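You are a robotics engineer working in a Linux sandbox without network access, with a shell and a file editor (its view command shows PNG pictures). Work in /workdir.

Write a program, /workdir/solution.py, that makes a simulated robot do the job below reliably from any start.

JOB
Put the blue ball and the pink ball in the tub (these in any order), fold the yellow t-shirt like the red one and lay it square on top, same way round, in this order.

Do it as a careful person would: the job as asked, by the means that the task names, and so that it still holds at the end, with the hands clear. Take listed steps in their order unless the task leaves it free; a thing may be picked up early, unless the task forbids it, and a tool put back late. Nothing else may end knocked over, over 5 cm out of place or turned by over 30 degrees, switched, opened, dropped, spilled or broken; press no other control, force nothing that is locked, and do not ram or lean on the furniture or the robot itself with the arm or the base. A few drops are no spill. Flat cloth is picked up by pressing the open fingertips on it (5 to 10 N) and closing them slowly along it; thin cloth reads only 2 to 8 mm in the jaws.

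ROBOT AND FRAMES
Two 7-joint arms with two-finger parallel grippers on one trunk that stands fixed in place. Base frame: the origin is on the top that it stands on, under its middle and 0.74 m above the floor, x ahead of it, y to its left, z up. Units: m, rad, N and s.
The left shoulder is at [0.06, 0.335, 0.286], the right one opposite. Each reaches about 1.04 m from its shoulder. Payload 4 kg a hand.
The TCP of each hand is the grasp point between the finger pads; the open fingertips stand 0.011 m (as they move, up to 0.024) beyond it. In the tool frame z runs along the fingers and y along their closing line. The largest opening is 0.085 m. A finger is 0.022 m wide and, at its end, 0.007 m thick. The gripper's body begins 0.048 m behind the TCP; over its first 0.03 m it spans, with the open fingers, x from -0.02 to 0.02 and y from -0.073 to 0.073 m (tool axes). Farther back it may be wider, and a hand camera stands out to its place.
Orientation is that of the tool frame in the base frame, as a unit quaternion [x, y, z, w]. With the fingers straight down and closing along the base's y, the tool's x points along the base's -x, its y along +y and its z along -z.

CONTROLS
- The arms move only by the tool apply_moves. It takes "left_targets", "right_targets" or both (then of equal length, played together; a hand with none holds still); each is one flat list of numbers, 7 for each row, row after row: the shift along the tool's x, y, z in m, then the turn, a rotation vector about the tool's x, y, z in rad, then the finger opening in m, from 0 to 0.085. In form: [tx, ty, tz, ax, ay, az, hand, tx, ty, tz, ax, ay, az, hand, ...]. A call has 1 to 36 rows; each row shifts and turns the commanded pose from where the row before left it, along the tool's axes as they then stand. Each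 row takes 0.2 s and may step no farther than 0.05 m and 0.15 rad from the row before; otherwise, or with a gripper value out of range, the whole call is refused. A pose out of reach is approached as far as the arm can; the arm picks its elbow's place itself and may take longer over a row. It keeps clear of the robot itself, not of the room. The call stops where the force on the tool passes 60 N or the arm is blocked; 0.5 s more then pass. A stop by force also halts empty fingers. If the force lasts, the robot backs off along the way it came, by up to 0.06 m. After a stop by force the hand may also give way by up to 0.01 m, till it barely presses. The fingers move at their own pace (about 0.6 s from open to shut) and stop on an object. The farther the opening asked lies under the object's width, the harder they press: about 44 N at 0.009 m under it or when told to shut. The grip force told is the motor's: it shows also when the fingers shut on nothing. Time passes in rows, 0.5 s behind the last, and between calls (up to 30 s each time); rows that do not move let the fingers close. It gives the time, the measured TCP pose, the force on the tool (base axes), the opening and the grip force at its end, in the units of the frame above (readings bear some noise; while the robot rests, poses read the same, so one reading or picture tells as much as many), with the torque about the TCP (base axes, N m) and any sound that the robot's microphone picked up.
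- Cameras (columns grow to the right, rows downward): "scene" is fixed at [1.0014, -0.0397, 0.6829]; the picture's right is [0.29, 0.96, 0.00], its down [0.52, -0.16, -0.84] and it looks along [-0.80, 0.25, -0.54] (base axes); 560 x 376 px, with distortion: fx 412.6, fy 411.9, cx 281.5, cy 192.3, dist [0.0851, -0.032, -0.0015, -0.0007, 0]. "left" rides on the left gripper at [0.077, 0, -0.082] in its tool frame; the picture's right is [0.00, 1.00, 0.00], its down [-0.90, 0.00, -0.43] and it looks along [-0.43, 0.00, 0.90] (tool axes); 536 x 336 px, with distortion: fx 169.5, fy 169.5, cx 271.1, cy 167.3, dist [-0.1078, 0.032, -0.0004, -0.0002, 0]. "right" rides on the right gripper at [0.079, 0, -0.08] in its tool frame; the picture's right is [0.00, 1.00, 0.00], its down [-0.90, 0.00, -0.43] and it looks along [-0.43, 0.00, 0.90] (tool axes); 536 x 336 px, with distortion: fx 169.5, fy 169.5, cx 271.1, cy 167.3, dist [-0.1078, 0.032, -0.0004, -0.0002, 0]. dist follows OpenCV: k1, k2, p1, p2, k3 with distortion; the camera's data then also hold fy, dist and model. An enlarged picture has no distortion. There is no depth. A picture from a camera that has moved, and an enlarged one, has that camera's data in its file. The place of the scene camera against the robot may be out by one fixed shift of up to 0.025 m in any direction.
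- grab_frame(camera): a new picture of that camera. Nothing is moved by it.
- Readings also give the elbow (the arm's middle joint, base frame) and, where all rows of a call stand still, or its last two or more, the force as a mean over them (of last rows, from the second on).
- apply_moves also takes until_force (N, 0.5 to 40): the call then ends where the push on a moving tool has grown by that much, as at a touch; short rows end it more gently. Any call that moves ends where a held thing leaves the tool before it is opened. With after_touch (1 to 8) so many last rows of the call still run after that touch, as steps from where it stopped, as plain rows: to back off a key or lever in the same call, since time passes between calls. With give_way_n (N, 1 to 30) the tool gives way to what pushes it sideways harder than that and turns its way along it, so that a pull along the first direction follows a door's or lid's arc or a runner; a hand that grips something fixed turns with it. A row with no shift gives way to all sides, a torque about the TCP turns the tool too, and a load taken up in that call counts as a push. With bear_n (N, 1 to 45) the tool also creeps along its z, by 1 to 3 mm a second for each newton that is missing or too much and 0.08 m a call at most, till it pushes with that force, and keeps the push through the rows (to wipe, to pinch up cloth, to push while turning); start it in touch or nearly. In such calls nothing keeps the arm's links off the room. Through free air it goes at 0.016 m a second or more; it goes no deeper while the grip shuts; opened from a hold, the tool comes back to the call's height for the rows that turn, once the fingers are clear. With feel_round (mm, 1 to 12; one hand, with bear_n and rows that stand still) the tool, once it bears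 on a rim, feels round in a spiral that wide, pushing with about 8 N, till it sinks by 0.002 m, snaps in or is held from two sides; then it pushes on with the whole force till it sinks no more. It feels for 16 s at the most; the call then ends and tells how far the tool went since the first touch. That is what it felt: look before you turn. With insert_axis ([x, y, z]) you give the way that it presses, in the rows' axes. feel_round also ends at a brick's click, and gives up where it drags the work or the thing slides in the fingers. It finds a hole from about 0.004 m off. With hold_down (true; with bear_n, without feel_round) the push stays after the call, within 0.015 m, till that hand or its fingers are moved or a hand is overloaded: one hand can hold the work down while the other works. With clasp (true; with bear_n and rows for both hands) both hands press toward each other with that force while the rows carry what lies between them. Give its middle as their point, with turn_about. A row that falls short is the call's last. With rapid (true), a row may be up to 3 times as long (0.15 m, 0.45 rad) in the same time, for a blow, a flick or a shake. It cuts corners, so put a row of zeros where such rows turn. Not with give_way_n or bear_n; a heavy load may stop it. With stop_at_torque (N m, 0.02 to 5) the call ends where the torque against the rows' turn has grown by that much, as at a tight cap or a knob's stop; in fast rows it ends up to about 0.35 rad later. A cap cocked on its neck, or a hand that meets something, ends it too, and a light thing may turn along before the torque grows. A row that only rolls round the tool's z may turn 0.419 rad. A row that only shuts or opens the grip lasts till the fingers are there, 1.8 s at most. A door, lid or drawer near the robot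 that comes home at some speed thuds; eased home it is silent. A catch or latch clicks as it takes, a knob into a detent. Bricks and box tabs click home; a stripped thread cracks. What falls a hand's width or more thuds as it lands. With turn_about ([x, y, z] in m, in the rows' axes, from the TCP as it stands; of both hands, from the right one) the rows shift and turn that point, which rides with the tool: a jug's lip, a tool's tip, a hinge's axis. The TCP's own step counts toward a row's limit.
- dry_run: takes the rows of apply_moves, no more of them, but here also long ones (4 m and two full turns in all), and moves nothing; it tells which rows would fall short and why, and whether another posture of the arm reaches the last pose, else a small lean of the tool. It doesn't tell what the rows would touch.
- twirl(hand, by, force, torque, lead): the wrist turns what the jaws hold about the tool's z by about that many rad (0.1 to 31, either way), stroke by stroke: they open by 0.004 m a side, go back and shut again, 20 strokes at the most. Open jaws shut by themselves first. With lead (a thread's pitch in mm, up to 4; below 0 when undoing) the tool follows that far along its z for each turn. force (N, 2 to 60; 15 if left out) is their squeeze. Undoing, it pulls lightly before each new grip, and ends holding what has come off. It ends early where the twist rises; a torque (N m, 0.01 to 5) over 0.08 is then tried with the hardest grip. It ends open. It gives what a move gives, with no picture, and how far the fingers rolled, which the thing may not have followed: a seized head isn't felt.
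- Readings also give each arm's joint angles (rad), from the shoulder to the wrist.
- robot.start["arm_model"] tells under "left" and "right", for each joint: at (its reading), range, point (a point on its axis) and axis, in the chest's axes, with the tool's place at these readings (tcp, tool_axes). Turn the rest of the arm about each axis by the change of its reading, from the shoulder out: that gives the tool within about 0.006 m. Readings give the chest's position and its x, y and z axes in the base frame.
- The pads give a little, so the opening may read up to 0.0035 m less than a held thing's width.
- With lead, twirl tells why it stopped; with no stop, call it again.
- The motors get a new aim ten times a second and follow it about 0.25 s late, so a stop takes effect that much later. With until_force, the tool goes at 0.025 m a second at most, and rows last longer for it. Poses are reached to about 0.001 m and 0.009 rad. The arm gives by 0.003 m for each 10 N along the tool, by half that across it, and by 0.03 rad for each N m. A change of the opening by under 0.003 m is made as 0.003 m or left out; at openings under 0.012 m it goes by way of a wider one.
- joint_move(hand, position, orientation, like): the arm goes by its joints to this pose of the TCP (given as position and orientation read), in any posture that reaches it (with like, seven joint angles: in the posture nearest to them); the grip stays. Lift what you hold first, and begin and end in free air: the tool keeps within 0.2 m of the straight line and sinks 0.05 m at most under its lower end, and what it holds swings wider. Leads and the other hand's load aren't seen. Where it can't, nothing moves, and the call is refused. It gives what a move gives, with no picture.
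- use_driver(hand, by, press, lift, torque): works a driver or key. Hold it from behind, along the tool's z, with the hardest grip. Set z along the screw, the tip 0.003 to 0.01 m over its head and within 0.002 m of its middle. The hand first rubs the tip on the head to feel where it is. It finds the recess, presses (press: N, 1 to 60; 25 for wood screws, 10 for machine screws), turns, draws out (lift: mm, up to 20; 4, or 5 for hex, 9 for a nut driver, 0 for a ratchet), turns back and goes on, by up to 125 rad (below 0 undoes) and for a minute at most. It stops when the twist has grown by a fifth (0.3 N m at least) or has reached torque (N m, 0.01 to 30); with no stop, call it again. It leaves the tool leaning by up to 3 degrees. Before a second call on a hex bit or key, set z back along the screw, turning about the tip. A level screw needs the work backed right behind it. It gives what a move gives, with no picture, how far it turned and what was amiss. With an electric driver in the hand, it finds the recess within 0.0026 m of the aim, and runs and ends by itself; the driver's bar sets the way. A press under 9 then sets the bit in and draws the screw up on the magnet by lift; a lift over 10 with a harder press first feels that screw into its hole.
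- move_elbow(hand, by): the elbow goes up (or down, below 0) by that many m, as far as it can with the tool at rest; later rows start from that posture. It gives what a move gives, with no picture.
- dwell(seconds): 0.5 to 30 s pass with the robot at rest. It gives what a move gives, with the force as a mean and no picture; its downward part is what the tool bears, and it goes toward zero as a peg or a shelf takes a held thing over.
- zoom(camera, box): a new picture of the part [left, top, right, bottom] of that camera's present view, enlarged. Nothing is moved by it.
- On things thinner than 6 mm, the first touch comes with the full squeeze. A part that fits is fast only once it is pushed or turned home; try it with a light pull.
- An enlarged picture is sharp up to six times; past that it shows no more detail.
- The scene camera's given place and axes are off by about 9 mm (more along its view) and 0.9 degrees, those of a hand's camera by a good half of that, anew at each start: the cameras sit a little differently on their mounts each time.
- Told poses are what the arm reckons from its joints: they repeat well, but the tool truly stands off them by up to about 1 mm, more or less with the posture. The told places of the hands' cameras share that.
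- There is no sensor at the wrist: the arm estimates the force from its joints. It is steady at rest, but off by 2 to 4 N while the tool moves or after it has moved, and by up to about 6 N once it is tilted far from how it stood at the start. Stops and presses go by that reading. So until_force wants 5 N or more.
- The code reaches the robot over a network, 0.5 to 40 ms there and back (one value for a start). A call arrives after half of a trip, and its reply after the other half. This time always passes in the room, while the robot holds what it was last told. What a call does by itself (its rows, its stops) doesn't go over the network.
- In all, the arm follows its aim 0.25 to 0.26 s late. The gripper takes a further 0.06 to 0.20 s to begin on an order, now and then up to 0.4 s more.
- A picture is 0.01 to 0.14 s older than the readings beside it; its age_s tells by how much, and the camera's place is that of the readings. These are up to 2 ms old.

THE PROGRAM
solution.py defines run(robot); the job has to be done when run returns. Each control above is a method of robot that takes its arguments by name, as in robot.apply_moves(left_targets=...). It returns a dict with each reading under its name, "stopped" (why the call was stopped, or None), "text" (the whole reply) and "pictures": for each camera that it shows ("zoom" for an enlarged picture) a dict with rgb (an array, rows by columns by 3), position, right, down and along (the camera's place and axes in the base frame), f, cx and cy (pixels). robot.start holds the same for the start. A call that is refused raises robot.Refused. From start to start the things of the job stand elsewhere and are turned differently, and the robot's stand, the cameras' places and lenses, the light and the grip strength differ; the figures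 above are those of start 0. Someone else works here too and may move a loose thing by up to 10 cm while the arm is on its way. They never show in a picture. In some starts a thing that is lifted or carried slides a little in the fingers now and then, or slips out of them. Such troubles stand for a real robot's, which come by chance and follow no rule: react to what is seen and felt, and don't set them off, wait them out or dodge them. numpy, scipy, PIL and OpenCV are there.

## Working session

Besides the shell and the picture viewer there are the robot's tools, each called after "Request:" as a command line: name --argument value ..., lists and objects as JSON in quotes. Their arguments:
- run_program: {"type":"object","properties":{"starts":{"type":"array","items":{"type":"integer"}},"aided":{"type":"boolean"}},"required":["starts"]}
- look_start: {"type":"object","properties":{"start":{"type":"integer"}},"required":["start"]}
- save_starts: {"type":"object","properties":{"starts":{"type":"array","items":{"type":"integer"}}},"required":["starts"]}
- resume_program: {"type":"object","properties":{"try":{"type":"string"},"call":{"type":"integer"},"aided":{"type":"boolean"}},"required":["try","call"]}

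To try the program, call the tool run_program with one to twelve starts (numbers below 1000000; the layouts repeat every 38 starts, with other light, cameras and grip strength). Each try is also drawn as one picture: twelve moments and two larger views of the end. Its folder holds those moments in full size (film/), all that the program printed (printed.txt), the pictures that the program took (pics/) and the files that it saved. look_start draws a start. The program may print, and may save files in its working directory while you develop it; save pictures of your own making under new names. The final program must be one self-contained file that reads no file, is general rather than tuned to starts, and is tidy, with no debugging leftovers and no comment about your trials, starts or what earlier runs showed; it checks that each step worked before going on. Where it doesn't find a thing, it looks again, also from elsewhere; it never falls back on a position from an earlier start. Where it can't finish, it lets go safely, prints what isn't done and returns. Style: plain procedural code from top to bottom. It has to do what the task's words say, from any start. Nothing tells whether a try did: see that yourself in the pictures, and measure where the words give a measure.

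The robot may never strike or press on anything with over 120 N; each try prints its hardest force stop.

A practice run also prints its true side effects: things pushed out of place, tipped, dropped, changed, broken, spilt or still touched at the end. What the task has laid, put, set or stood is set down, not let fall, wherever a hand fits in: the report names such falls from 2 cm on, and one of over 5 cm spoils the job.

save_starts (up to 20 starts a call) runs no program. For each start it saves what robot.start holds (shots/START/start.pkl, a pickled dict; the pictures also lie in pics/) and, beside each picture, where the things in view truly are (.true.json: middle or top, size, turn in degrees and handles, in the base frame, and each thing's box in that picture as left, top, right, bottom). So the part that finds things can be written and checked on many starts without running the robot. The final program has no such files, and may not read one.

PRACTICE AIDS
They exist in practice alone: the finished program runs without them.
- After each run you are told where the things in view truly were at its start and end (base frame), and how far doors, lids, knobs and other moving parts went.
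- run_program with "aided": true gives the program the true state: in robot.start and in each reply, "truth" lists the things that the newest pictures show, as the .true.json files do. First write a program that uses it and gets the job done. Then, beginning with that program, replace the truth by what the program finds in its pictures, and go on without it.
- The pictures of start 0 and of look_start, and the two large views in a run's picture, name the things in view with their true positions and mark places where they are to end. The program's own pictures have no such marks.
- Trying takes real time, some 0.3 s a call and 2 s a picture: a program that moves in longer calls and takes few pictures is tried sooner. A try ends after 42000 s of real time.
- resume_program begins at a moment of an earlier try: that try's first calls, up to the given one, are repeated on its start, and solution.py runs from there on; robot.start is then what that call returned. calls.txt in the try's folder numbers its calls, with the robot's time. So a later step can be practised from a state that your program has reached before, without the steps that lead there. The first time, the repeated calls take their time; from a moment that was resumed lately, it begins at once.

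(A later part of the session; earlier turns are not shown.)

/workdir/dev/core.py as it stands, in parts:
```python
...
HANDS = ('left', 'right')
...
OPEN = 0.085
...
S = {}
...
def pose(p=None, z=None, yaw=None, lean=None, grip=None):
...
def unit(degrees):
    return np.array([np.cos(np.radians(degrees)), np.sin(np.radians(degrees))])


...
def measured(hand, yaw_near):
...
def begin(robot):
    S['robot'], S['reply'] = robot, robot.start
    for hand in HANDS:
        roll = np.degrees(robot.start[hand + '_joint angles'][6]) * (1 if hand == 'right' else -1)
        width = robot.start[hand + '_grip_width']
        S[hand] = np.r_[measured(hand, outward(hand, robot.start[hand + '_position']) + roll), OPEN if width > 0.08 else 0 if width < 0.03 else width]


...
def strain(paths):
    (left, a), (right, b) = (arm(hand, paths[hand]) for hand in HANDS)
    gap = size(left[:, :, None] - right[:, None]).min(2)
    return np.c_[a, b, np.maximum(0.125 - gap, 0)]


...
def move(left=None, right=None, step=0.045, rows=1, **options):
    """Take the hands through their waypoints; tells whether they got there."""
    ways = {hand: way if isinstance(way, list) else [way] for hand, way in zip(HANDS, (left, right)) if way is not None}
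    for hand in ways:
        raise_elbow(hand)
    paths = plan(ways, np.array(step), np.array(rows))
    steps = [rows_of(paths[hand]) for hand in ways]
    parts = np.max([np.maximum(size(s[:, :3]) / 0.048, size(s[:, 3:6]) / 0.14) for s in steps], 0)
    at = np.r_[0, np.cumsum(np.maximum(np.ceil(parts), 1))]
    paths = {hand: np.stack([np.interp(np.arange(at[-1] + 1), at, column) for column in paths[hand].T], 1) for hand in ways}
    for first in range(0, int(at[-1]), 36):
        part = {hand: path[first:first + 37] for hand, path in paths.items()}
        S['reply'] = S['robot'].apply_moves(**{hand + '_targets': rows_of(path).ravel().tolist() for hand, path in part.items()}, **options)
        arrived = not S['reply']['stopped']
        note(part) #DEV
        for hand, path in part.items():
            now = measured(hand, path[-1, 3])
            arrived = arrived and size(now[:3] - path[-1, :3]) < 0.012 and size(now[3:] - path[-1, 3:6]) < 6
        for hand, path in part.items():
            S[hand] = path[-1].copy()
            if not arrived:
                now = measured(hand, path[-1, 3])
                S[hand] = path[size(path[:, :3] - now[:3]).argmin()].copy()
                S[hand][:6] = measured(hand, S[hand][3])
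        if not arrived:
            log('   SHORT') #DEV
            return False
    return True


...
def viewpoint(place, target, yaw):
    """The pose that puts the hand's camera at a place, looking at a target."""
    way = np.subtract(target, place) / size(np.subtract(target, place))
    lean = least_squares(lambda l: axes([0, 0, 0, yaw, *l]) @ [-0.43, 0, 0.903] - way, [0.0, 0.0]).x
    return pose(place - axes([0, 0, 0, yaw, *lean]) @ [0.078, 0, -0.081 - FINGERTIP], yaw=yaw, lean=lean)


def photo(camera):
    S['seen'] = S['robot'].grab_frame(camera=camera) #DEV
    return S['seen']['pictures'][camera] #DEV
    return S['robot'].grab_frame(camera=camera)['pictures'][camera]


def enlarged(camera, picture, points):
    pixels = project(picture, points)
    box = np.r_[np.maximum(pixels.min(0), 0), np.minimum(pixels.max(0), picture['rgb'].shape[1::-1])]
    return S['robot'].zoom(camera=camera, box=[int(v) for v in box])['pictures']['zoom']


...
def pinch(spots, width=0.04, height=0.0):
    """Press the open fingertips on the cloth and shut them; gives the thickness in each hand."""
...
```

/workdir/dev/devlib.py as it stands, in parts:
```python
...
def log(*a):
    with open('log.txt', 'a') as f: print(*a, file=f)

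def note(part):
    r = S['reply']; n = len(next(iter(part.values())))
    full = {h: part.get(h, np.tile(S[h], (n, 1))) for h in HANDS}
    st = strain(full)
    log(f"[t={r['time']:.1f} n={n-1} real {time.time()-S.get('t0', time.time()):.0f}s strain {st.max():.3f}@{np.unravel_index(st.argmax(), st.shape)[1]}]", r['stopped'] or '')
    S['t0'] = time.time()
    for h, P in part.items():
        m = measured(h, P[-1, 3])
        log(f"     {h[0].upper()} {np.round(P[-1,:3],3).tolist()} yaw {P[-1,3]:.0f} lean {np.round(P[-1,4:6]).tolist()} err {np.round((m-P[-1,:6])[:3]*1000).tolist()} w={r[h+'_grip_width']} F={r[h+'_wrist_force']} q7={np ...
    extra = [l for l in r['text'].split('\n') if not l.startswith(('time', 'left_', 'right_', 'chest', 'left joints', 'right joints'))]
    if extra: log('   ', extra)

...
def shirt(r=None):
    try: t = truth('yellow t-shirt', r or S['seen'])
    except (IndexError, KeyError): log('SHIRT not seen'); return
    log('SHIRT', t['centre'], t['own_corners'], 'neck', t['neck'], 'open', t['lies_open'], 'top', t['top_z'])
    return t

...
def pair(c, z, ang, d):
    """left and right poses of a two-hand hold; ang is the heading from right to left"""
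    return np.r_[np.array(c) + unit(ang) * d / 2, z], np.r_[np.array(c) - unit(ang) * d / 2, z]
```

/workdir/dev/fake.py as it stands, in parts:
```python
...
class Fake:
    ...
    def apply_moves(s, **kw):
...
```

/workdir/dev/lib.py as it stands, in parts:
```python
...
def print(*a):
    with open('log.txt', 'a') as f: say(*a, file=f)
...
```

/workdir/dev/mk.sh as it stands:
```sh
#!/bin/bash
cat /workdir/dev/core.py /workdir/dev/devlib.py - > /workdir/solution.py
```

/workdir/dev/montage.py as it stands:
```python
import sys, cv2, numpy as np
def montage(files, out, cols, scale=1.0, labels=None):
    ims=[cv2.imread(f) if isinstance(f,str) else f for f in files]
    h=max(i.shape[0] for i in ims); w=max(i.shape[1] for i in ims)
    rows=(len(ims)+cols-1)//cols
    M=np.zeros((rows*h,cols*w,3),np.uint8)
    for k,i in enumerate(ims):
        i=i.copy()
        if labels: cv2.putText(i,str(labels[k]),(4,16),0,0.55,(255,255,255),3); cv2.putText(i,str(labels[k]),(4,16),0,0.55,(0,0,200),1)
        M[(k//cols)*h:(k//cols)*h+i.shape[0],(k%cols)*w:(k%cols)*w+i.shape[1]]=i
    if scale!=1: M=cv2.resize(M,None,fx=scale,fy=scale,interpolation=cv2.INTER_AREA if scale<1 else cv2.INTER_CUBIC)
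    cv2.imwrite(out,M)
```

View /workdir/view/a.png

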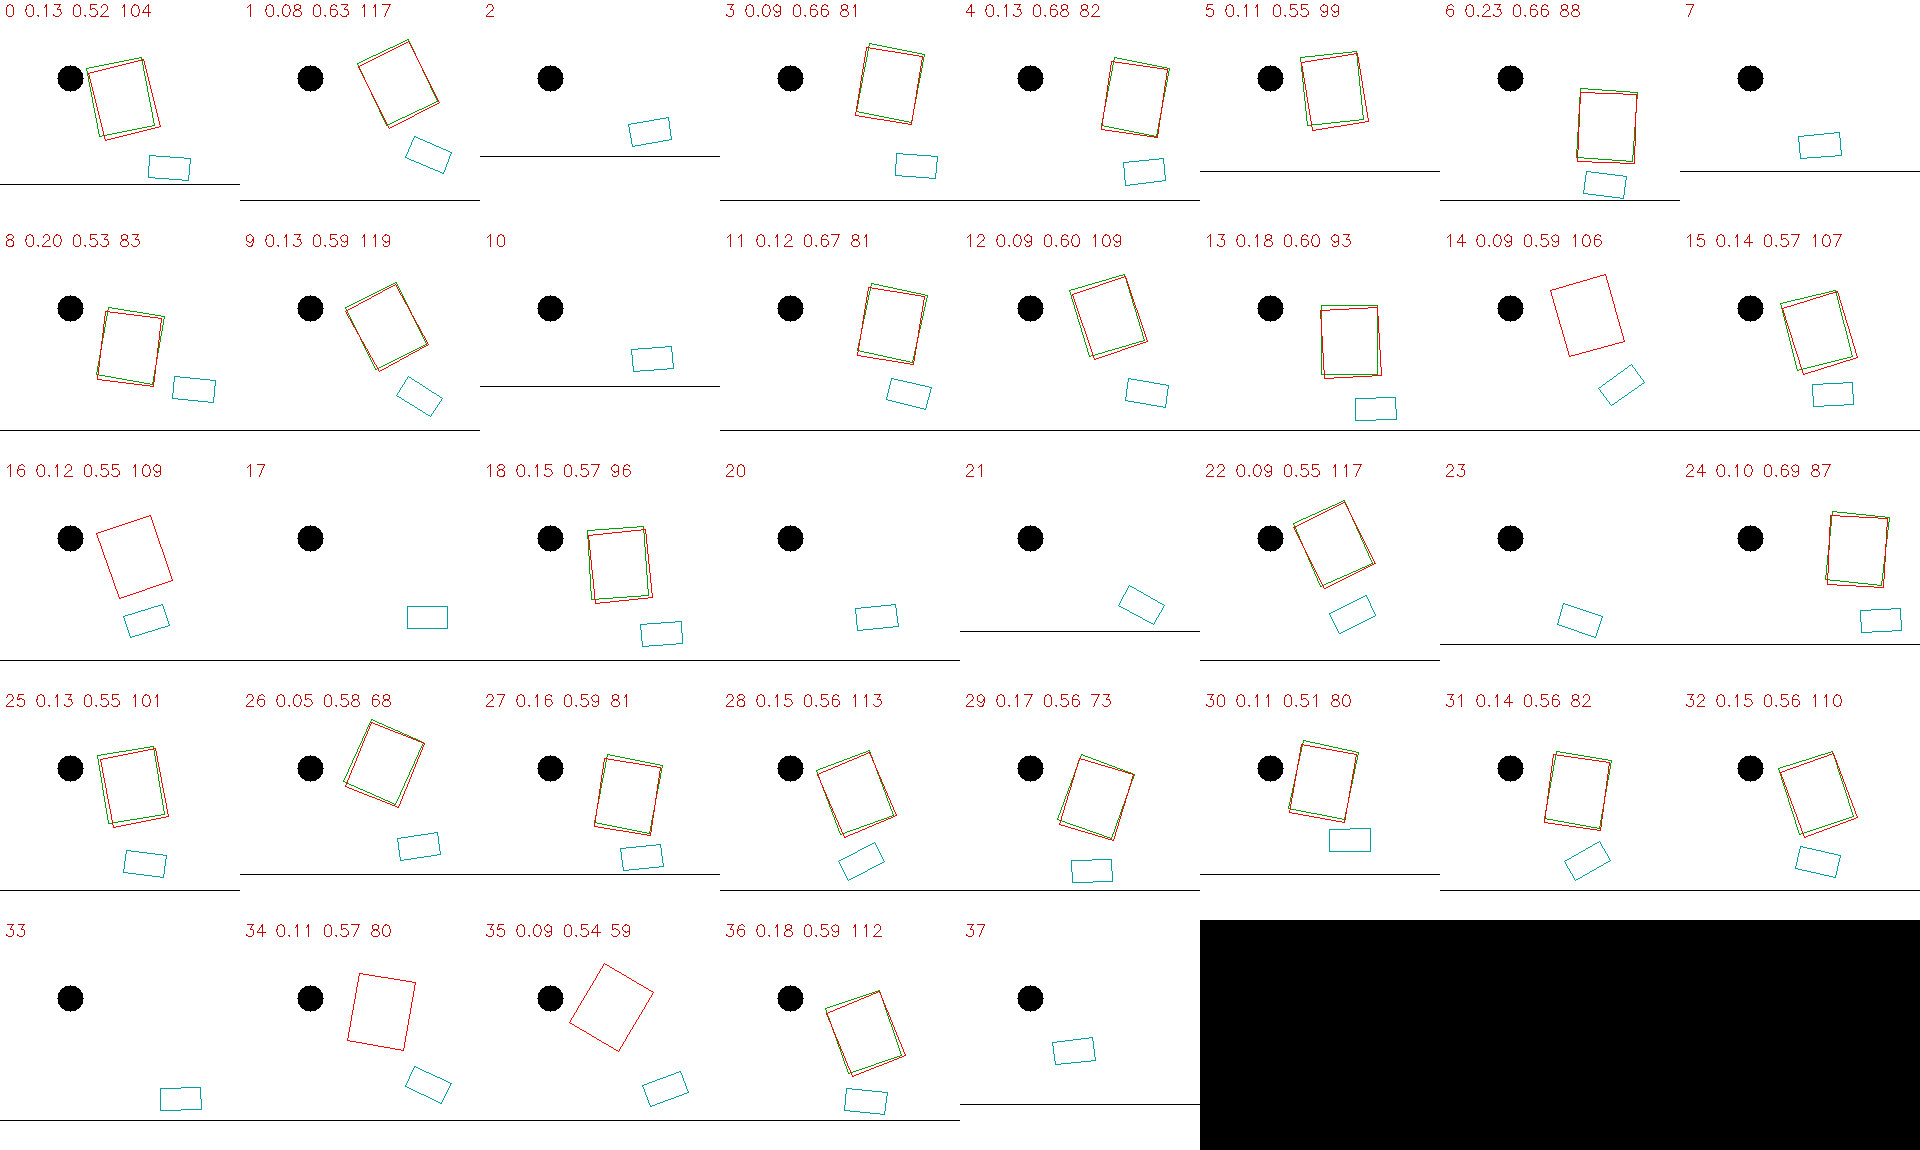

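```bash
cd /workdir; cat > /tmp/body.py <<'E'
def top(c, h='right'):
    move(**{h: [pose(z=0.12), viewpoint([c[0] + 0.05, c[1], 0.42], [c[0] - 0.06, c[1], 0], 0)]})
    p = photo(h); shirt()
    return enlarged(h, p, [[c[0] + 0.2, c[1] + 0.3, 0], [c[0] - 0.2, c[1] - 0.3, 0]])

def run(robot):
    begin(robot)
    move(left=[pose(z=0.25), pose([0.3, 0.55, 0.25], yaw=40)], right=[pose(z=0.25), pose([0.3, -0.1, 0.25], yaw=0)])
    top([0.25, 0.0])
    l = (0, 0)
    move(right=[pose([0.25, -0.02, 0.08], yaw=90, grip=OPEN, lean=l), pose(z=0.0, lean=l)], step=[0.045, 0.02])
    move(right=[pose(lean=l), pose([0.25, -0.14], lean=l)], step=0.015, rows=[3, 1], bear_n=4)
    S['right'][:6] = measured('right', 90); log(S['right'])
    top([0.25, -0.1])
    log(pinch({'right': ([0.25, -0.025], 0)}, 0.05))
    move(right=[pose([0.25, -0.015], 0.02), pose([0.25, 0.12], 0.025), pose(z=0.01), pose(grip=0.04), pose()], step=0.02)
    top([0.25, 0.0])
E
dev/mk.sh < /tmp/body.py; python3 dev/fake.py 25 | tail -30
```

```text
[t=6.7 n=31 real -0s strain 0.000@0] 
     L [0.3, 0.55, 0.25] yaw 40 lean [0.0, 0.0]
     R [0.3, -0.1, 0.25] yaw 0 lean [0.0, 0.0]
[t=8.8 n=8 real 0s strain 0.000@0] 
     R [0.243, 0.0, 0.302] yaw 0 lean [11.0, 0.0]
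SHIRT not seen
[t=13.3 n=20 real 0s strain 0.000@0] 
     R [0.25, -0.02, 0.0] yaw 90 lean [0.0, 0.0]
[t=16.0 n=11 real 0s strain 0.014@17] 
     R [0.25, -0.14, 0.0] yaw 90 lean [0.0, 0.0]
[ 2.50000000e-01 -1.40000000e-01  0.00000000e+00  9.00000000e+01
  4.43648770e-15 -1.48468598e-15  8.50000000e-02]
[t=20.3 n=19 real 0s strain 0.014@17] 
     R [0.243, -0.1, 0.302] yaw 0 lean [11.0, 0.0]
SHIRT not seen
[t=23.2 n=12 real 0s strain 0.000@0] 
     R [0.25, -0.025, 0.0] yaw 0 lean [0.0, 0.0]
{'right': 0.004}
[t=26.1 n=12 real 0s strain 0.000@0] 
     R [0.25, 0.12, 0.01] yaw 0 lean [0.0, 0.0]
[t=28.2 n=8 real 0s strain 0.000@0] 
     R [0.243, 0.0, 0.302] yaw 0 lean [11.0, 0.0]
SHIRT not seen

cpu 0.18944573402404785
```

Request:
resume_program --try "runs/015_start25" --call 43 --aided true

```text
start 25: the program ran to its end; ended at 149 s after 14 calls; force stops 0; side effects: none; picture: runs/020_start25/film.png
truly, at the start (base frame, m): blue ball middle [0.311, 0.327, 0.024], turned 6.0 degrees; tub top [0.38, 0.583, 0.004], turned 82.0 degrees; pink ball middle [0.336, 0.225, 0.024], turned -5.0 degrees; yellow t-shirt middle [0.276, -0.096, 0.029], its own corners (two of the hem, then the upper outer ends) [[0.345, -0.065, 0.002], [0.314, -0.058, 0.001], [0.224, -0.13, 0.001], [0.357, -0.026, 0.002]], the middle of its top edge [0.344, -0.114, 0.036], 22% lying open; tub middle [0.38, 0.583, 0.015], turned 82.0 degrees; folded red t-shirt middle [0.127, 0.548, 0.031], turned 101.0 degrees; folded green t-shirt middle [0.116, 0.536, 0.01], turned 99.0 degrees
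truly, at the end (base frame, m): blue ball middle [0.311, 0.327, 0.024], turned 6.0 degrees; tub top [0.38, 0.583, 0.004], turned 82.0 degrees; pink ball middle [0.155, 0.318, 0.024], turned 172.0 degrees; yellow t-shirt middle [0.254, 0.024, 0.015], its own corners (two of the hem, then the upper outer ends) [[0.35, 0.107, 0.002], [0.159, 0.074, 0.002], [0.237, 0.059, 0.008], [0.266, 0.049, 0.005]], the middle of its top edge [0.256, 0.14, 0.002], 31% lying open; tub middle [0.38, 0.583, 0.015], turned 82.0 degrees; folded red t-shirt middle [0.127, 0.548, 0.031], turned 101.0 degrees; folded green t-shirt middle [0.116, 0.536, 0.01], turned 99.0 degrees
```

```bash
cd /workdir; cat runs/020_start25/log.txt; python3 dev/top.py - zoom 0 0.012 0.05 0.45 -0.28 0.22
```

```text
[t=125.6 n=22 real -0s strain 0.000@0] 
     L [0.3, 0.55, 0.25] yaw 40 lean [-0.0, -0.0] err [1.0, -0.0, 0.0] w=0.0353 F=[-0.8, -1.5, 0.5] q7=-3 elb [0.0, -0.0, -0.0]
     R [0.3, -0.1, 0.25] yaw 0 lean [4.0, -0.0] err [0.0, -0.0, 0.0] w=0.0347 F=[-1.7, -0.2, 0.8] q7=-45 elb [-0.01, 0.01, 0.0]
[t=127.8 n=8 real 1s strain 0.000@0] 
     R [0.243, 0.0, 0.302] yaw 0 lean [11.0, 0.0] err [0.0, 1.0, 0.0] w=0.0347 F=[-0.2, 0.2, 1.4] q7=-68 elb [-0.02, 0.01, 0.0]
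SHIRT [0.255, 0.002, 0.016] [[0.353, 0.086, 0.003], [0.162, 0.056, 0.002], [0.241, 0.036, 0.015], [0.267, 0.03, 0.005]] neck [0.257, 0.117, 0.002] open 0.3 top 0.04
[t=132.3 n=20 real 8s strain 0.000@0] 
     R [0.25, -0.02, 0.0] yaw 90 lean [0.0, 0.0] err [-0.0, 0.0, 0.0] w=0.0851 F=[-0.9, 0.9, 2.8] q7=44 elb [-0.01, 0.01, -0.0]
[t=135.0 n=11 real 26s strain 0.014@17] 
     R [0.25, -0.14, 0.0] yaw 90 lean [0.0, 0.0] err [-0.0, -0.0, -2.0] w=0.0851 F=[-0.9, 1.4, 4.4] q7=54 elb [0.0, 0.0, -0.0]
[ 2.49666006e-01 -1.40066102e-01 -1.69995199e-03  9.01620813e+01
 -8.11551433e-02  8.09258915e-02  8.50000000e-02]
[t=139.3 n=19 real 11s strain 0.015@17] 
     R [0.243, -0.1, 0.302] yaw 0 lean [11.0, 0.0] err [0.0, 1.0, -1.0] w=0.0851 F=[0.6, 0.5, 1.3] q7=-65 elb [0.0, -0.0, -0.0]
SHIRT [0.255, -0.117, 0.015] [[0.351, -0.029, 0.005], [0.162, -0.062, 0.001], [0.241, -0.081, 0.015], [0.267, -0.087, 0.005]] neck [0.257, -0.002, 0.002] open 0.31 top 0.039
[t=142.8 n=12 real 14s strain 0.000@0] 
     R [0.25, -0.025, 0.0] yaw 0 lean [0.0, 0.0] err [1.0, 0.0, 2.0] w=0.0028 F=[-0.7, -0.1, 12.8] q7=-57 elb [0.0, 0.0, 0.0]
{'right': 0.0028}
[t=145.9 n=12 real 22s strain 0.000@0] 
     R [0.25, 0.12, 0.01] yaw 0 lean [0.0, 0.0] err [1.0, 1.0, -1.0] w=0.0399 F=[-1.0, 1.5, 0.7] q7=-65 elb [-0.0, 0.0, 0.0]
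[t=148.8 n=8 real 3s strain 0.000@0] 
     R [0.243, 0.0, 0.302] yaw 0 lean [11.0, 0.0] err [0.0, 2.0, -1.0] w=0.0399 F=[-1.2, 2.7, 0.5] q7=-72 elb [-0.0, 0.0, 0.0]
SHIRT [0.254, 0.024, 0.015] [[0.35, 0.107, 0.002], [0.159, 0.074, 0.002], [0.237, 0.059, 0.008], [0.266, 0.049, 0.005]] neck [0.256, 0.14, 0.002] open 0.31 top 0.047
```

View /workdir/view/a.png

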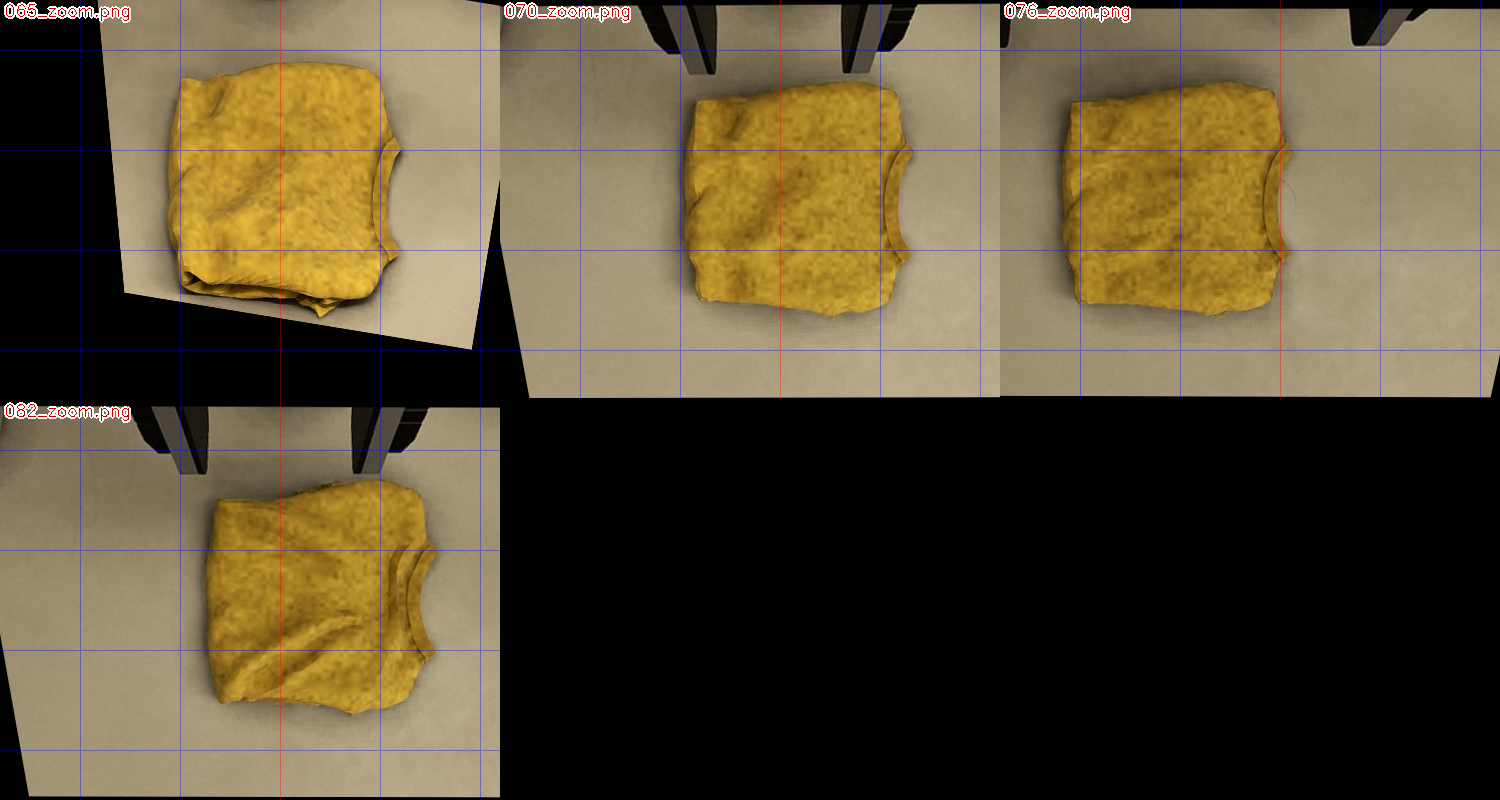

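```bash
cd /workdir; cat runs/015_start25/calls.txt | cut -c1-100 | tail -24; python3 dev/top.py 015 zoom 0 0.008 0.05 0.5 -0.3 0.25; python3 - <<'E'
import pickle
s=pickle.load(open('/workdir/shots/25/start.pkl','rb'))
print(s['arm_model'])
E
```

```text
20 58.4 s apply_moves
21 58.4 s grab_frame
22 63.6 s apply_moves
23 65.7 s apply_moves
24 65.7 s grab_frame
25 65.8 s zoom
26 71.5 s apply_moves
27 77.4 s apply_moves
28 81.2 s apply_moves
29 81.2 s grab_frame
30 81.2 s zoom
31 86.2 s apply_moves
32 93.9 s apply_moves
33 97.7 s apply_moves
34 97.7 s grab_frame
35 97.7 s zoom
36 100.0 s apply_moves
37 107.0 s apply_moves
38 115.1 s apply_moves
39 120.6 s apply_moves
40 120.6 s grab_frame
41 120.6 s zoom
42 120.6 s grab_frame
43 120.6 s zoom
{'left': {'at': [-0.50754, 0.403, 0.25377, 1.45997, -0.10297, 1.29119, -2.37051], 'range': [[-3.05433, 3.05433], [-2.19911, 2.19911], [-3.05433, 3.05433], [0.03491, 2.53073], [-3.05433, 3.05433], [-2.04204, 2.04204], [-3.05433, 3.05433]], 'point': [[0.06, 0.33, -0.1283], [0.0574, 0.3347, 0.0], [0.1264, 0.3804, 0.1936], [0.2028, 0.4158, 0.3865], [0.3509, 0.5506, 0.3284], [0.4241, 0.6214, 0.2992], [0.4243, 0.6213, 0.1318]], 'axis': [[0.0, 0.0, -1.0], [-0.486, 0.8739, 0.0], [0.3427, 0.1906, 0.9199], [-0.6723, 0.7337, 0.0985], [0.69, 0.6693, -0.2755], [-0.6963, 0.7177, -0.0004], [0.0006, 0.0001, -1.0]], 'slides': [False, False, False, False, False, False, False], 'tcp': [0.4244, 0.6213, -0.0103], 'tool_axes': [[-1.0, 0.0009, -0.0006], [0.0009, 1.0, 0.0001], [0.0006, 0.0001, -1.0]]}, 'right': {'at': [0.85643, 0.6634, 0.08343, 0.954, -0.05184, 1.52577, 2.35358], 'range': [[-3.05433, 3.05433], [-2.19911, 2.19911], [-3.05433, 3.05433], [0.03491, 2.53073], [-3.05433, 3.05433], [-2.04204, 2.04204], [-3.05433, 3.05433]], 'point': [[0.06, -0.33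, -0.1283], [0.0641, -0.3335, 0.0], [0.1538, -0.2398, 0.1658], [0.2341, -0.1375, 0.3312], [0.3764, 0.0147, 0.3216], [0.4509, 0.0898, 0.3168], [0.4507, 0.0901, 0.1494]], 'axis': [[0.0, 0.0, 1.0], [-0.7555, 0.6552, 0.0], [-0.4035, -0.4652, -0.7879], [-0.7099, 0.7025, -0.0513], [-0.7043, -0.7085, 0.0448], [-0.7092, 0.705, 0.0004], [0.0002, -0.0005, 1.0]], 'slides': [False, False, False, False, False, False, False], 'tcp': [0.4507, 0.0901, 0.0073], 'tool_axes': [[-1.0, -0.0003, 0.0002], [-0.0003, 1.0, 0.0005], [-0.0002, 0.0005, -1.0]]}}
```

View /workdir/view/a.png

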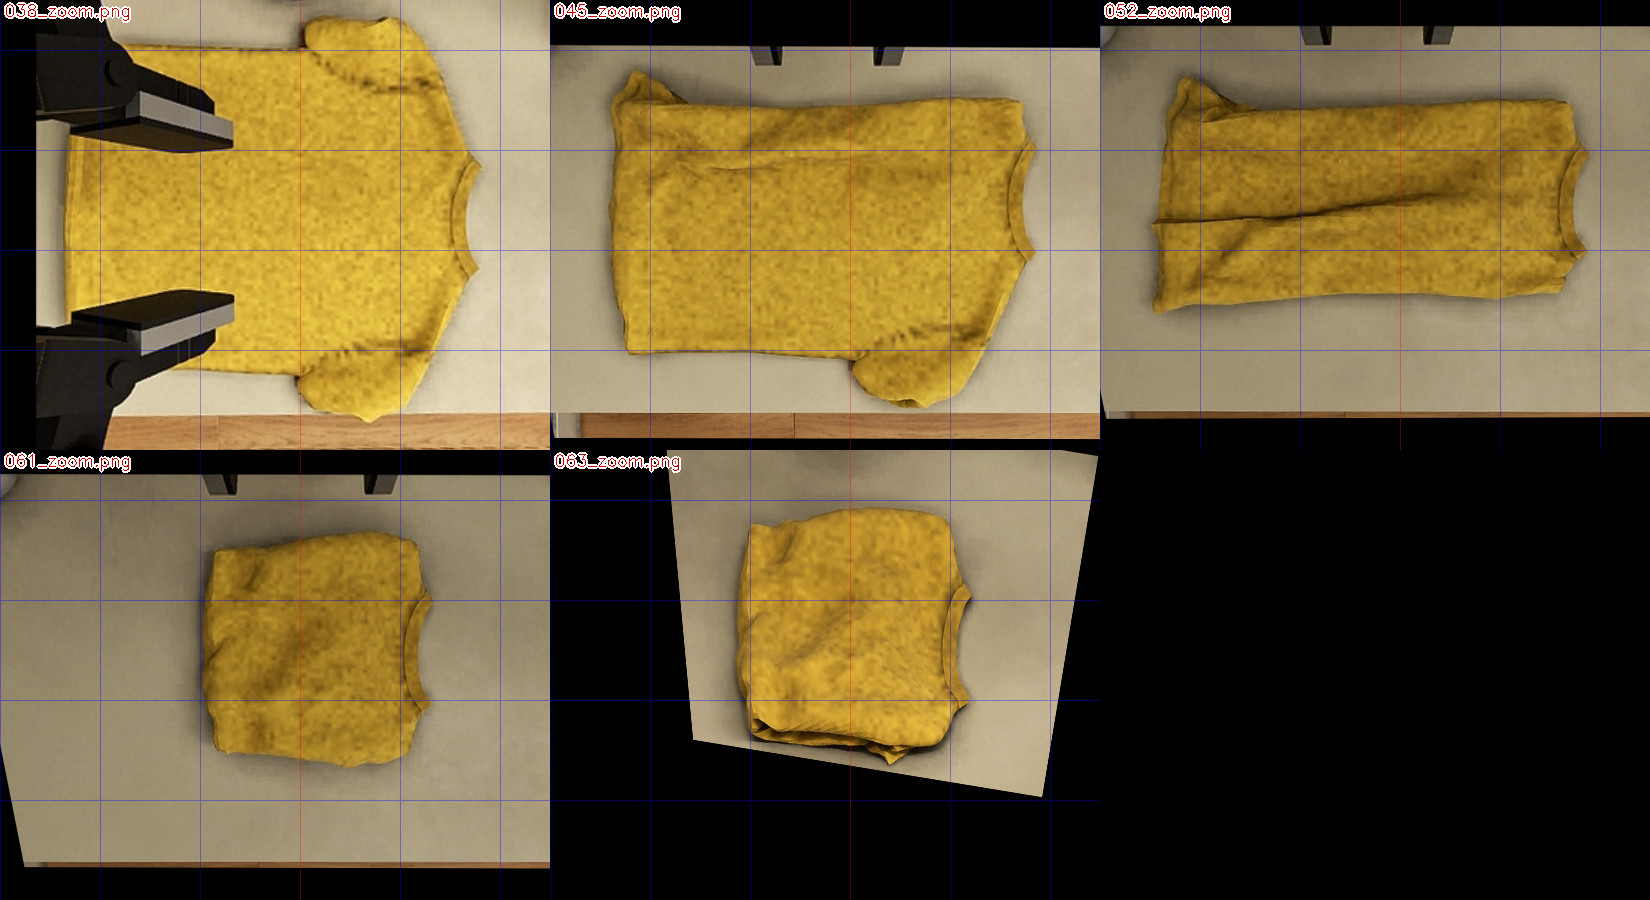

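```bash
cd /workdir; cat > /tmp/feas.py <<'E'
import sys,pickle; sys.path.insert(0,'/workdir/dev')
from core import *
T=pickle.load(open('/workdir/dev/T.pkl','rb'))
piles=[(k,np.array(T[k]['folded red t-shirt']['centre'][:2]),T[k]['folded red t-shirt']['yaw']-90) for k in T if 'folded red t-shirt' in T[k] and k!=19]
piles+=[(-1,np.array([0.0,0.62]),0),(-2,np.array([0.02,0.52]),20),(-3,np.array([0.03,0.68]),-20)]
H,A=[g.ravel() for g in np.meshgrid(np.arange(40,181,5.),np.arange(0,101,5.))]
def best(m,z,a):
    b=unit(a+90)
    L=np.r_[m+b*0.075,z,a+90,0,0,0]; R=np.tile(np.r_[m-b*0.075,z,a+90,0,0,0],(len(H),1)); R[:,4:6]=(A*unit(H)).T
    out=[]
    for ll in (0,15,30):
        L[4:6]=-b*ll
        st=strain({'left':np.tile(L,(len(H),1)),'right':R})
        c=((st*400)**2).sum(1)+(A/40)**2+((H-a-90)/40)**2
        i=c.argmin(); out.append((c[i],f"{st[i].max():.3f}@{st[i].argmax():2d} h{H[i]-a-90:4.0f} a{A[i]:3.0f} l{ll:2d}"))
    return min(out)[1]
for k,c,a in piles:
    print(f"{k:3d} {c[0]:.2f} {c[1]:.2f} {a:4.0f} |",' | '.join(best(c+unit(a)*u,z,a) for u,z in((-0.11,0.265),(-0.06,0.265),(0,0.13),(0.09,0.065))))
E
python3 /tmp/feas.py
```

```text
  0 0.13 0.52   14 | 0.038@21 h  56 a 80 l 0 | 0.001@21 h  46 a 85 l 0 | 0.000@ 0 h  11 a 25 l 0 | 0.000@ 0 h  -4 a 25 l 0
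  1 0.08 0.63   27 | 0.002@21 h  28 a 80 l 0 | 0.000@ 0 h  13 a 60 l 0 | 0.000@ 0 h  -7 a 45 l 0 | 0.000@ 0 h -27 a 50 l 0
  3 0.09 0.66   -9 | 0.007@14 h  -1 a 65 l 0 | 0.000@10 h  49 a 85 l 0 | 0.000@ 0 h  39 a 60 l 0 | 0.000@ 0 h  14 a 45 l 0
  4 0.13 0.68   -8 | 0.000@ 0 h  43 a 85 l 0 | 0.000@ 0 h  38 a 75 l 0 | 0.000@ 0 h  23 a 55 l 0 | 0.000@ 0 h   8 a 50 l 0
  5 0.11 0.55    9 | 0.010@14 h -44 a 40 l 0 | 0.003@10 h  51 a100 l 0 | 0.001@21 h  21 a 30 l 0 | 0.000@ 0 h   1 a 30 l 0
  6 0.23 0.66   -2 | 0.000@ 0 h  22 a 60 l 0 | 0.000@ 0 h  12 a 55 l 0 | 0.000@ 0 h   2 a 50 l 0 | 0.000@ 0 h  -3 a 50 l 0
  8 0.20 0.53   -7 | 0.000@21 h  62 a 65 l 0 | 0.000@ 0 h  37 a 40 l 0 | 0.000@ 0 h  12 a 25 l 0 | 0.000@ 0 h   2 a 25 l 0
  9 0.13 0.59   29 | 0.001@21 h  26 a100 l 0 | 0.000@ 0 h   1 a 45 l 0 | 0.000@ 0 h -19 a 35 l 0 | 0.000@ 0 h -24 a 45 l 0
 11 0.12 0.67   -9 | 0.007@14 h  -6 a 60 l 0 | 0.002@22 h  39 a 75 l 0 | 0.000@ 0 h  29 a 55 l 0 | 0.000@ 0 h   9 a 45 l 0
 12 0.09 0.60   19 | 0.006@21 h  41 a 90 l 0 | 0.000@ 0 h  26 a 60 l 0 | 0.000@ 0 h   6 a 40 l 0 | 0.000@ 0 h -14 a 40 l 0
 13 0.18 0.60    3 | 0.000@22 h  37 a 55 l 0 | 0.000@ 0 h  22 a 45 l 0 | 0.000@ 0 h   2 a 35 l 0 | 0.000@ 0 h   2 a 40 l 0
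 14 0.09 0.59   16 | 0.007@22 h -41 a 40 l 0 | 0.001@22 h  34 a 60 l 0 | 0.000@ 0 h  14 a 40 l 0 | 0.000@ 0 h  -1 a 40 l 0
 15 0.14 0.57   17 | 0.005@21 h  43 a100 l 0 | 0.000@ 0 h  23 a 45 l 0 | 0.000@ 0 h  -2 a 30 l 0 | 0.000@ 0 h -12 a 35 l 0
 16 0.12 0.55   19 | 0.028@21 h  46 a 85 l 0 | 0.000@ 0 h  36 a 60 l 0 | 0.000@ 0 h   1 a 30 l 0 | 0.000@ 0 h  -4 a 35 l 0
 18 0.15 0.57    6 | 0.003@21 h  49 a100 l 0 | 0.000@ 0 h  34 a 50 l 0 | 0.000@ 0 h   9 a 30 l 0 | 0.000@ 0 h -11 a 30 l 0
 22 0.09 0.55   27 | 0.026@14 h -77 a100 l 0 | 0.007@21 h  33 a100 l 0 | 0.000@ 0 h   3 a 30 l 0 | 0.000@ 0 h -12 a 35 l 0
 24 0.10 0.69   -3 | 0.006@14 h  -7 a 95 l 0 | 0.000@ 0 h  33 a 80 l 0 | 0.000@ 0 h  23 a 60 l 0 | 0.000@ 0 h   8 a 55 l 0
 25 0.13 0.55   11 | 0.021@22 h -51 a 40 l 0 | 0.002@21 h  44 a 60 l 0 | 0.000@ 0 h   9 a 30 l 0 | 0.000@ 0 h  -1 a 30 l 0
 26 0.05 0.58  -22 | 0.000@ 0 h  27 a 45 l30 | 0.000@ 0 h  12 a 45 l 0 | 0.000@ 0 h -23 a 95 l 0 | 0.000@ 0 h  62 a 35 l 0
 27 0.16 0.59   -9 | 0.000@22 h  54 a 65 l 0 | 0.000@ 0 h  44 a 55 l 0 | 0.000@ 0 h  29 a 35 l 0 | 0.000@ 0 h  -1 a 30 l 0
 28 0.15 0.56   23 | 0.001@21 h  37 a100 l 0 | 0.001@10 h   7 a 35 l 0 | 0.000@ 0 h  -8 a 30 l 0 | 0.000@ 0 h -23 a 35 l 0
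 29 0.17 0.56  -17 | 0.000@ 0 h  67 a 65 l 0 | 0.001@22 h  57 a 50 l 0 | 0.000@ 0 h  37 a 35 l 0 | 0.000@ 0 h   7 a 25 l 0
 30 0.11 0.51  -10 | 0.006@22 h -15 a 35 l 0 | 0.028@21 h  75 a 85 l 0 | 0.001@20 h  70 a 55 l 0 | 0.000@ 0 h  15 a 20 l30
 31 0.14 0.56   -8 | 0.005@21 h  63 a 95 l 0 | 0.001@21 h  53 a 60 l 0 | 0.000@22 h  33 a 30 l 0 | 0.000@ 0 h  -2 a 25 l30
 32 0.15 0.56   20 | 0.000@21 h  40 a100 l 0 | 0.000@ 0 h  15 a 40 l 0 | 0.000@ 0 h  -5 a 30 l 0 | 0.000@ 0 h -20 a 35 l 0
 34 0.11 0.57  -10 | 0.004@22 h  -5 a 50 l 0 | 0.000@ 0 h  65 a 80 l 0 | 0.000@ 0 h  45 a 45 l 0 | 0.000@ 0 h  20 a 25 l 0
 35 0.09 0.54  -31 | 0.000@14 h  21 a 45 l 0 | 0.007@14 h   6 a 45 l 0 | 0.005@10 h  91 a 70 l 0 | 0.001@19 h  81 a 30 l30
 36 0.18 0.59   22 | 0.000@ 0 h  18 a 45 l 0 | 0.000@ 0 h  -2 a 40 l 0 | 0.000@ 0 h -12 a 35 l 0 | 0.000@ 0 h -17 a 45 l 0
 -1 0.00 0.62    0 | 0.001@17 h  10 a 55 l 0 | 0.000@ 0 h  -5 a 50 l 0 | 0.002@10 h  50 a 75 l 0 | 0.000@ 0 h  30 a 45 l 0
 -2 0.02 0.52   20 | 0.000@ 0 h -25 a 25 l 0 | 0.009@22 h -50 a 30 l 0 | 0.019@19 h  45 a 75 l 0 | 0.000@ 0 h   5 a 30 l 0
 -3 0.03 0.68  -20 | 0.004@14 h  25 a 65 l 0 | 0.007@23 h  20 a 60 l30 | 0.002@14 h   5 a 55 l 0 | 0.000@ 0 h  45 a 50 l 0
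```

```bash
cd /workdir; python3 - <<'E'
s=open('dev/devlib.py').read()
s=s.replace("    S['t0'] = time.time()\n","    S['t0'] = time.time()\n    S.setdefault('calls', []).append(({h: P.copy() for h, P in part.items()}, S.get('joints'), {h: r[h + '_joint angles'] for h in HANDS}, {h: r[h + '_elbow'] for h in HANDS}, r['stopped']))\n    pickle.dump(S['calls'], open('calls.pkl', 'wb'))\n")
s+='''
def top(c, h='right', z=0.0, r=(0.2, 0.3), yaw=0):
    move(**{h: [pose(z=max(S[h][2], z + 0.1)), viewpoint([c[0] + 0.05, c[1], 0.42], [c[0] - 0.06, c[1], z], yaw)]})
    p = photo(h); shirt()
    return enlarged(h, p, [[c[0] + r[0], c[1] + r[1], z], [c[0] - r[0], c[1] - r[1], z]])

'''
open('dev/devlib.py','w').write(s)
s=open('dev/core.py').read()
s=s.replace("        S['reply'] = S['robot'].apply_moves(","        S['joints'] = {h: S['reply'][h + '_joint angles'] for h in HANDS} #DEV\n        S['reply'] = S['robot'].apply_moves(")
open('dev/core.py','w').write(s)
E
cat > /tmp/body.py <<'E'
def both(way, d, **kw):
    P = [pair(c, z, a, d) for c, z, a in way]
    return move(left=[pose(p[0], yaw=w[2]) for p, w in zip(P, way)], right=[pose(p[1], yaw=w[2]) for p, w in zip(P, way)], **kw)

def run(robot):
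    begin(robot)
    c, a = np.array([0.127, 0.548]), 11; ax = unit(a)
    y = -0.035
    move(right=pose([0.18, y, 0.15], yaw=0, grip=0.05), left=pose([0.33, y, 0.15], yaw=0, grip=0.05))
    lr, ll = (18, 0), (-12, 0)
    W = lambda p, l: [pose(p, 0.035, lean=l), pose(p, 0.002, lean=l), pose(p, 0.003, grip=0, lean=l), pose(lean=l)]
    move(right=W([0.176, y], lr), left=W([0.324, y], ll), rows=[1, 2, 1, 1])
    m0 = c - ax * 0.02
    if not both([((0.26, y), 0.1, 0), ((0.29, 0.0), 0.24, 5), ((0.34, 0.15), 0.30, 45), ((0.32, 0.38), 0.31, 85), ((0.24, 0.53), 0.31, 101)], 0.15, step=0.04): return
    enlarged('scene', photo('scene'), [[0.24, 0.35, 0.38], [0.24, 0.75, 0.05]]); shirt()
    if not both([(m0 - ax * 0.01, 0.30, a + 90), (m0, 0.265, a + 90), (m0 + ax * 0.06, 0.195, a + 90), (m0 + ax * 0.13, 0.12, a + 90), (m0 + ax * 0.195, 0.075, a + 90)], 0.15, step=0.03): return
    L, R = S['left'], S['right']
    move(left=[pose(grip=0.035, lean=L[4:6]), pose(lean=L[4:6]), pose(z=0.16)], right=[pose(grip=0.035, lean=R[4:6]), pose(lean=R[4:6]), pose(R[:2] + [0.02, -0.05], 0.16)])
    move(right=[pose([0.35, 0.2, 0.25]), pose([0.33, -0.1, 0.25], yaw=30)])
    top(c + [0.06, 0], 'left', 0.05, (0.2, 0.2), 20)
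    l = (-8, -8)
    p = m0 + ax * 0.06
    move(left=[pose(p, 0.12, yaw=101, grip=OPEN, lean=l), pose(z=0.044, lean=l)], step=[0.045, 0.02])
    move(left=[pose(lean=l), pose(p - ax * 0.095, lean=l)], step=0.015, rows=[3, 1], bear_n=4)
    S['left'][:6] = measured('left', 90)
    top(c + [0.02, 0], 'left', 0.05, (0.2, 0.2), 20)
    enlarged('scene', photo('scene'), [[c[0], c[1] - 0.2, 0.15], [c[0] + 0.1, c[1] + 0.2, 0.0]])
E
dev/mk.sh < /tmp/body.py; python3 dev/fake.py 25 | tail -40
```

```text
[t=6.5 n=30 real -0s strain 0.001@34] 
     L [0.33, -0.035, 0.15] yaw 0 lean [-11.0, -5.0]
     R [0.18, -0.035, 0.15] yaw 0 lean [13.0, 6.0]
[t=8.4 n=7 real 0s strain 0.000@0] 
     L [0.324, -0.035, 0.003] yaw 0 lean [-12.0, 0.0]
     R [0.176, -0.035, 0.003] yaw 0 lean [18.0, 0.0]
[t=13.9 n=25 real 0s strain 0.000@34] 
     L [0.226, 0.604, 0.31] yaw 101 lean [-6.0, -1.0]
     R [0.254, 0.456, 0.31] yaw 101 lean [14.0, 31.0]
SHIRT not seen
[t=20.6 n=31 real 0s strain 0.089@24] 
     L [0.284, 0.655, 0.075] yaw 101 lean [-6.0, -1.0]
     R [0.313, 0.508, 0.075] yaw 101 lean [13.0, 31.0]
[t=22.1 n=5 real 0s strain 0.000@10] 
     L [0.284, 0.655, 0.16] yaw 101 lean [-6.0, -1.0]
     R [0.333, 0.458, 0.16] yaw 101 lean [12.0, 28.0]
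[t=26.8 n=21 real 0s strain 0.000@0] 
     R [0.33, -0.1, 0.25] yaw 30 lean [4.0, 9.0]
[t=30.3 n=15 real 0s strain 0.000@0] 
     L [0.178, 0.539, 0.304] yaw 20 lean [7.0, 9.0]
SHIRT not seen
[t=34.8 n=20 real 0s strain 0.000@0] 
     L [0.166, 0.556, 0.044] yaw 101 lean [-8.0, -8.0]
[t=37.3 n=10 real 0s strain 0.005@0] 
     L [0.073, 0.538, 0.044] yaw 101 lean [-8.0, -8.0]
[t=41.6 n=19 real 0s strain 0.005@0] 
     L [0.138, 0.539, 0.304] yaw 20 lean [7.0, 9.0]
SHIRT not seen

cpu 0.862910270690918
```

```bash
cd /workdir; sed -i 's/m0 = c - ax \* 0.02/m0 = c + ax * 0.015/; s/pose(p - ax \* 0.095, lean=l)/pose(p - ax * 0.13, lean=l)/; s/p = m0 + ax \* 0.06/p = m0 + ax * 0.065/; s/l = (-8, -8)/l = (-2, -14)/' /tmp/body.py; dev/mk.sh < /tmp/body.py; python3 dev/fake.py 25 | tail -24
```

```text
[t=13.9 n=25 real 0s strain 0.000@34] 
     L [0.226, 0.604, 0.31] yaw 101 lean [-6.0, -1.0]
     R [0.254, 0.456, 0.31] yaw 101 lean [14.0, 31.0]
SHIRT not seen
[t=17.8 n=17 real 0s strain 0.001@23] 
     L [0.319, 0.662, 0.075] yaw 101 lean [-5.0, -1.0]
     R [0.347, 0.514, 0.075] yaw 101 lean [11.0, 35.0]
[t=19.3 n=5 real 0s strain 0.000@10] 
     L [0.319, 0.662, 0.16] yaw 101 lean [-5.0, -1.0]
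     R [0.367, 0.464, 0.16] yaw 101 lean [10.0, 32.0]
[t=24.0 n=21 real 0s strain 0.000@0] 
     R [0.33, -0.1, 0.25] yaw 30 lean [3.0, 10.0]
[t=27.5 n=15 real 0s strain 0.000@0] 
     L [0.178, 0.539, 0.304] yaw 20 lean [7.0, 9.0]
SHIRT not seen
[t=32.0 n=20 real 0s strain 0.000@0] 
     L [0.206, 0.563, 0.044] yaw 101 lean [-2.0, -14.0]
[t=34.9 n=12 real 0s strain 0.000@0] 
     L [0.078, 0.538, 0.044] yaw 101 lean [-2.0, -14.0]
[t=39.2 n=19 real 0s strain 0.000@0] 
     L [0.138, 0.539, 0.304] yaw 20 lean [7.0, 9.0]
SHIRT not seen

cpu 0.8321104049682617
```

```bash
cd /workdir; sed -i 's/l = (-2, -14)/l = -ax * 22/; s/pose(p, 0.12, yaw=101, grip=OPEN, lean=l), pose(z=0.044, lean=l)/pose(p, 0.12, yaw=11, grip=OPEN, lean=l), pose(z=0.047, lean=l)/; s/measured(.left., 90)/measured("left", 11)/' /tmp/body.py; dev/mk.sh < /tmp/body.py; python3 dev/fake.py 25 | tail -10
```

```text
SHIRT not seen
[t=29.8 n=9 real 0s strain 0.000@0] 
     L [0.206, 0.563, 0.047] yaw 11 lean [-22.0, -4.0]
[t=32.7 n=12 real 0s strain 0.000@0] 
     L [0.078, 0.538, 0.047] yaw 11 lean [-22.0, -4.0]
[t=34.6 n=7 real 0s strain 0.000@0] 
     L [0.138, 0.539, 0.304] yaw 20 lean [7.0, 9.0]
SHIRT not seen

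cpu 0.8970756530761719
```

Request:
resume_program --try "runs/015_start25" --call 35 --aided true

```text
start 25: the program ran to its end; ended at 135 s after 19 calls; force stops 0; side effects: none; picture: runs/021_start25/film.png
truly, at the start (base frame, m): blue ball middle [0.311, 0.327, 0.024], turned 6.0 degrees; tub top [0.38, 0.583, 0.004], turned 82.0 degrees; pink ball middle [0.336, 0.225, 0.024], turned -5.0 degrees; yellow t-shirt middle [0.276, -0.096, 0.029], its own corners (two of the hem, then the upper outer ends) [[0.345, -0.065, 0.002], [0.314, -0.058, 0.001], [0.224, -0.13, 0.001], [0.357, -0.026, 0.002]], the middle of its top edge [0.344, -0.114, 0.036], 22% lying open; tub middle [0.38, 0.583, 0.015], turned 82.0 degrees; folded red t-shirt middle [0.127, 0.548, 0.031], turned 101.0 degrees; folded green t-shirt middle [0.116, 0.536, 0.01], turned 99.0 degrees
truly, at the end (base frame, m): blue ball middle [0.311, 0.327, 0.024], turned 6.0 degrees; tub top [0.38, 0.583, 0.004], turned 82.0 degrees; pink ball middle [0.155, 0.318, 0.024], turned 172.0 degrees; yellow t-shirt middle [0.278, 0.576, 0.03], its own corners (two of the hem, then the upper outer ends) [[0.173, 0.693, 0.005], [0.234, 0.47, 0.014], [0.248, 0.561, 0.028], [0.238, 0.593, 0.031]], the middle of its top edge [0.17, 0.557, 0.043], 31% lying open; folded red t-shirt middle [0.127, 0.548, 0.031], turned 101.0 degrees; folded green t-shirt middle [0.116, 0.536, 0.01], turned 99.0 degrees; tub middle [0.38, 0.583, 0.015], turned 82.0 degrees
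```

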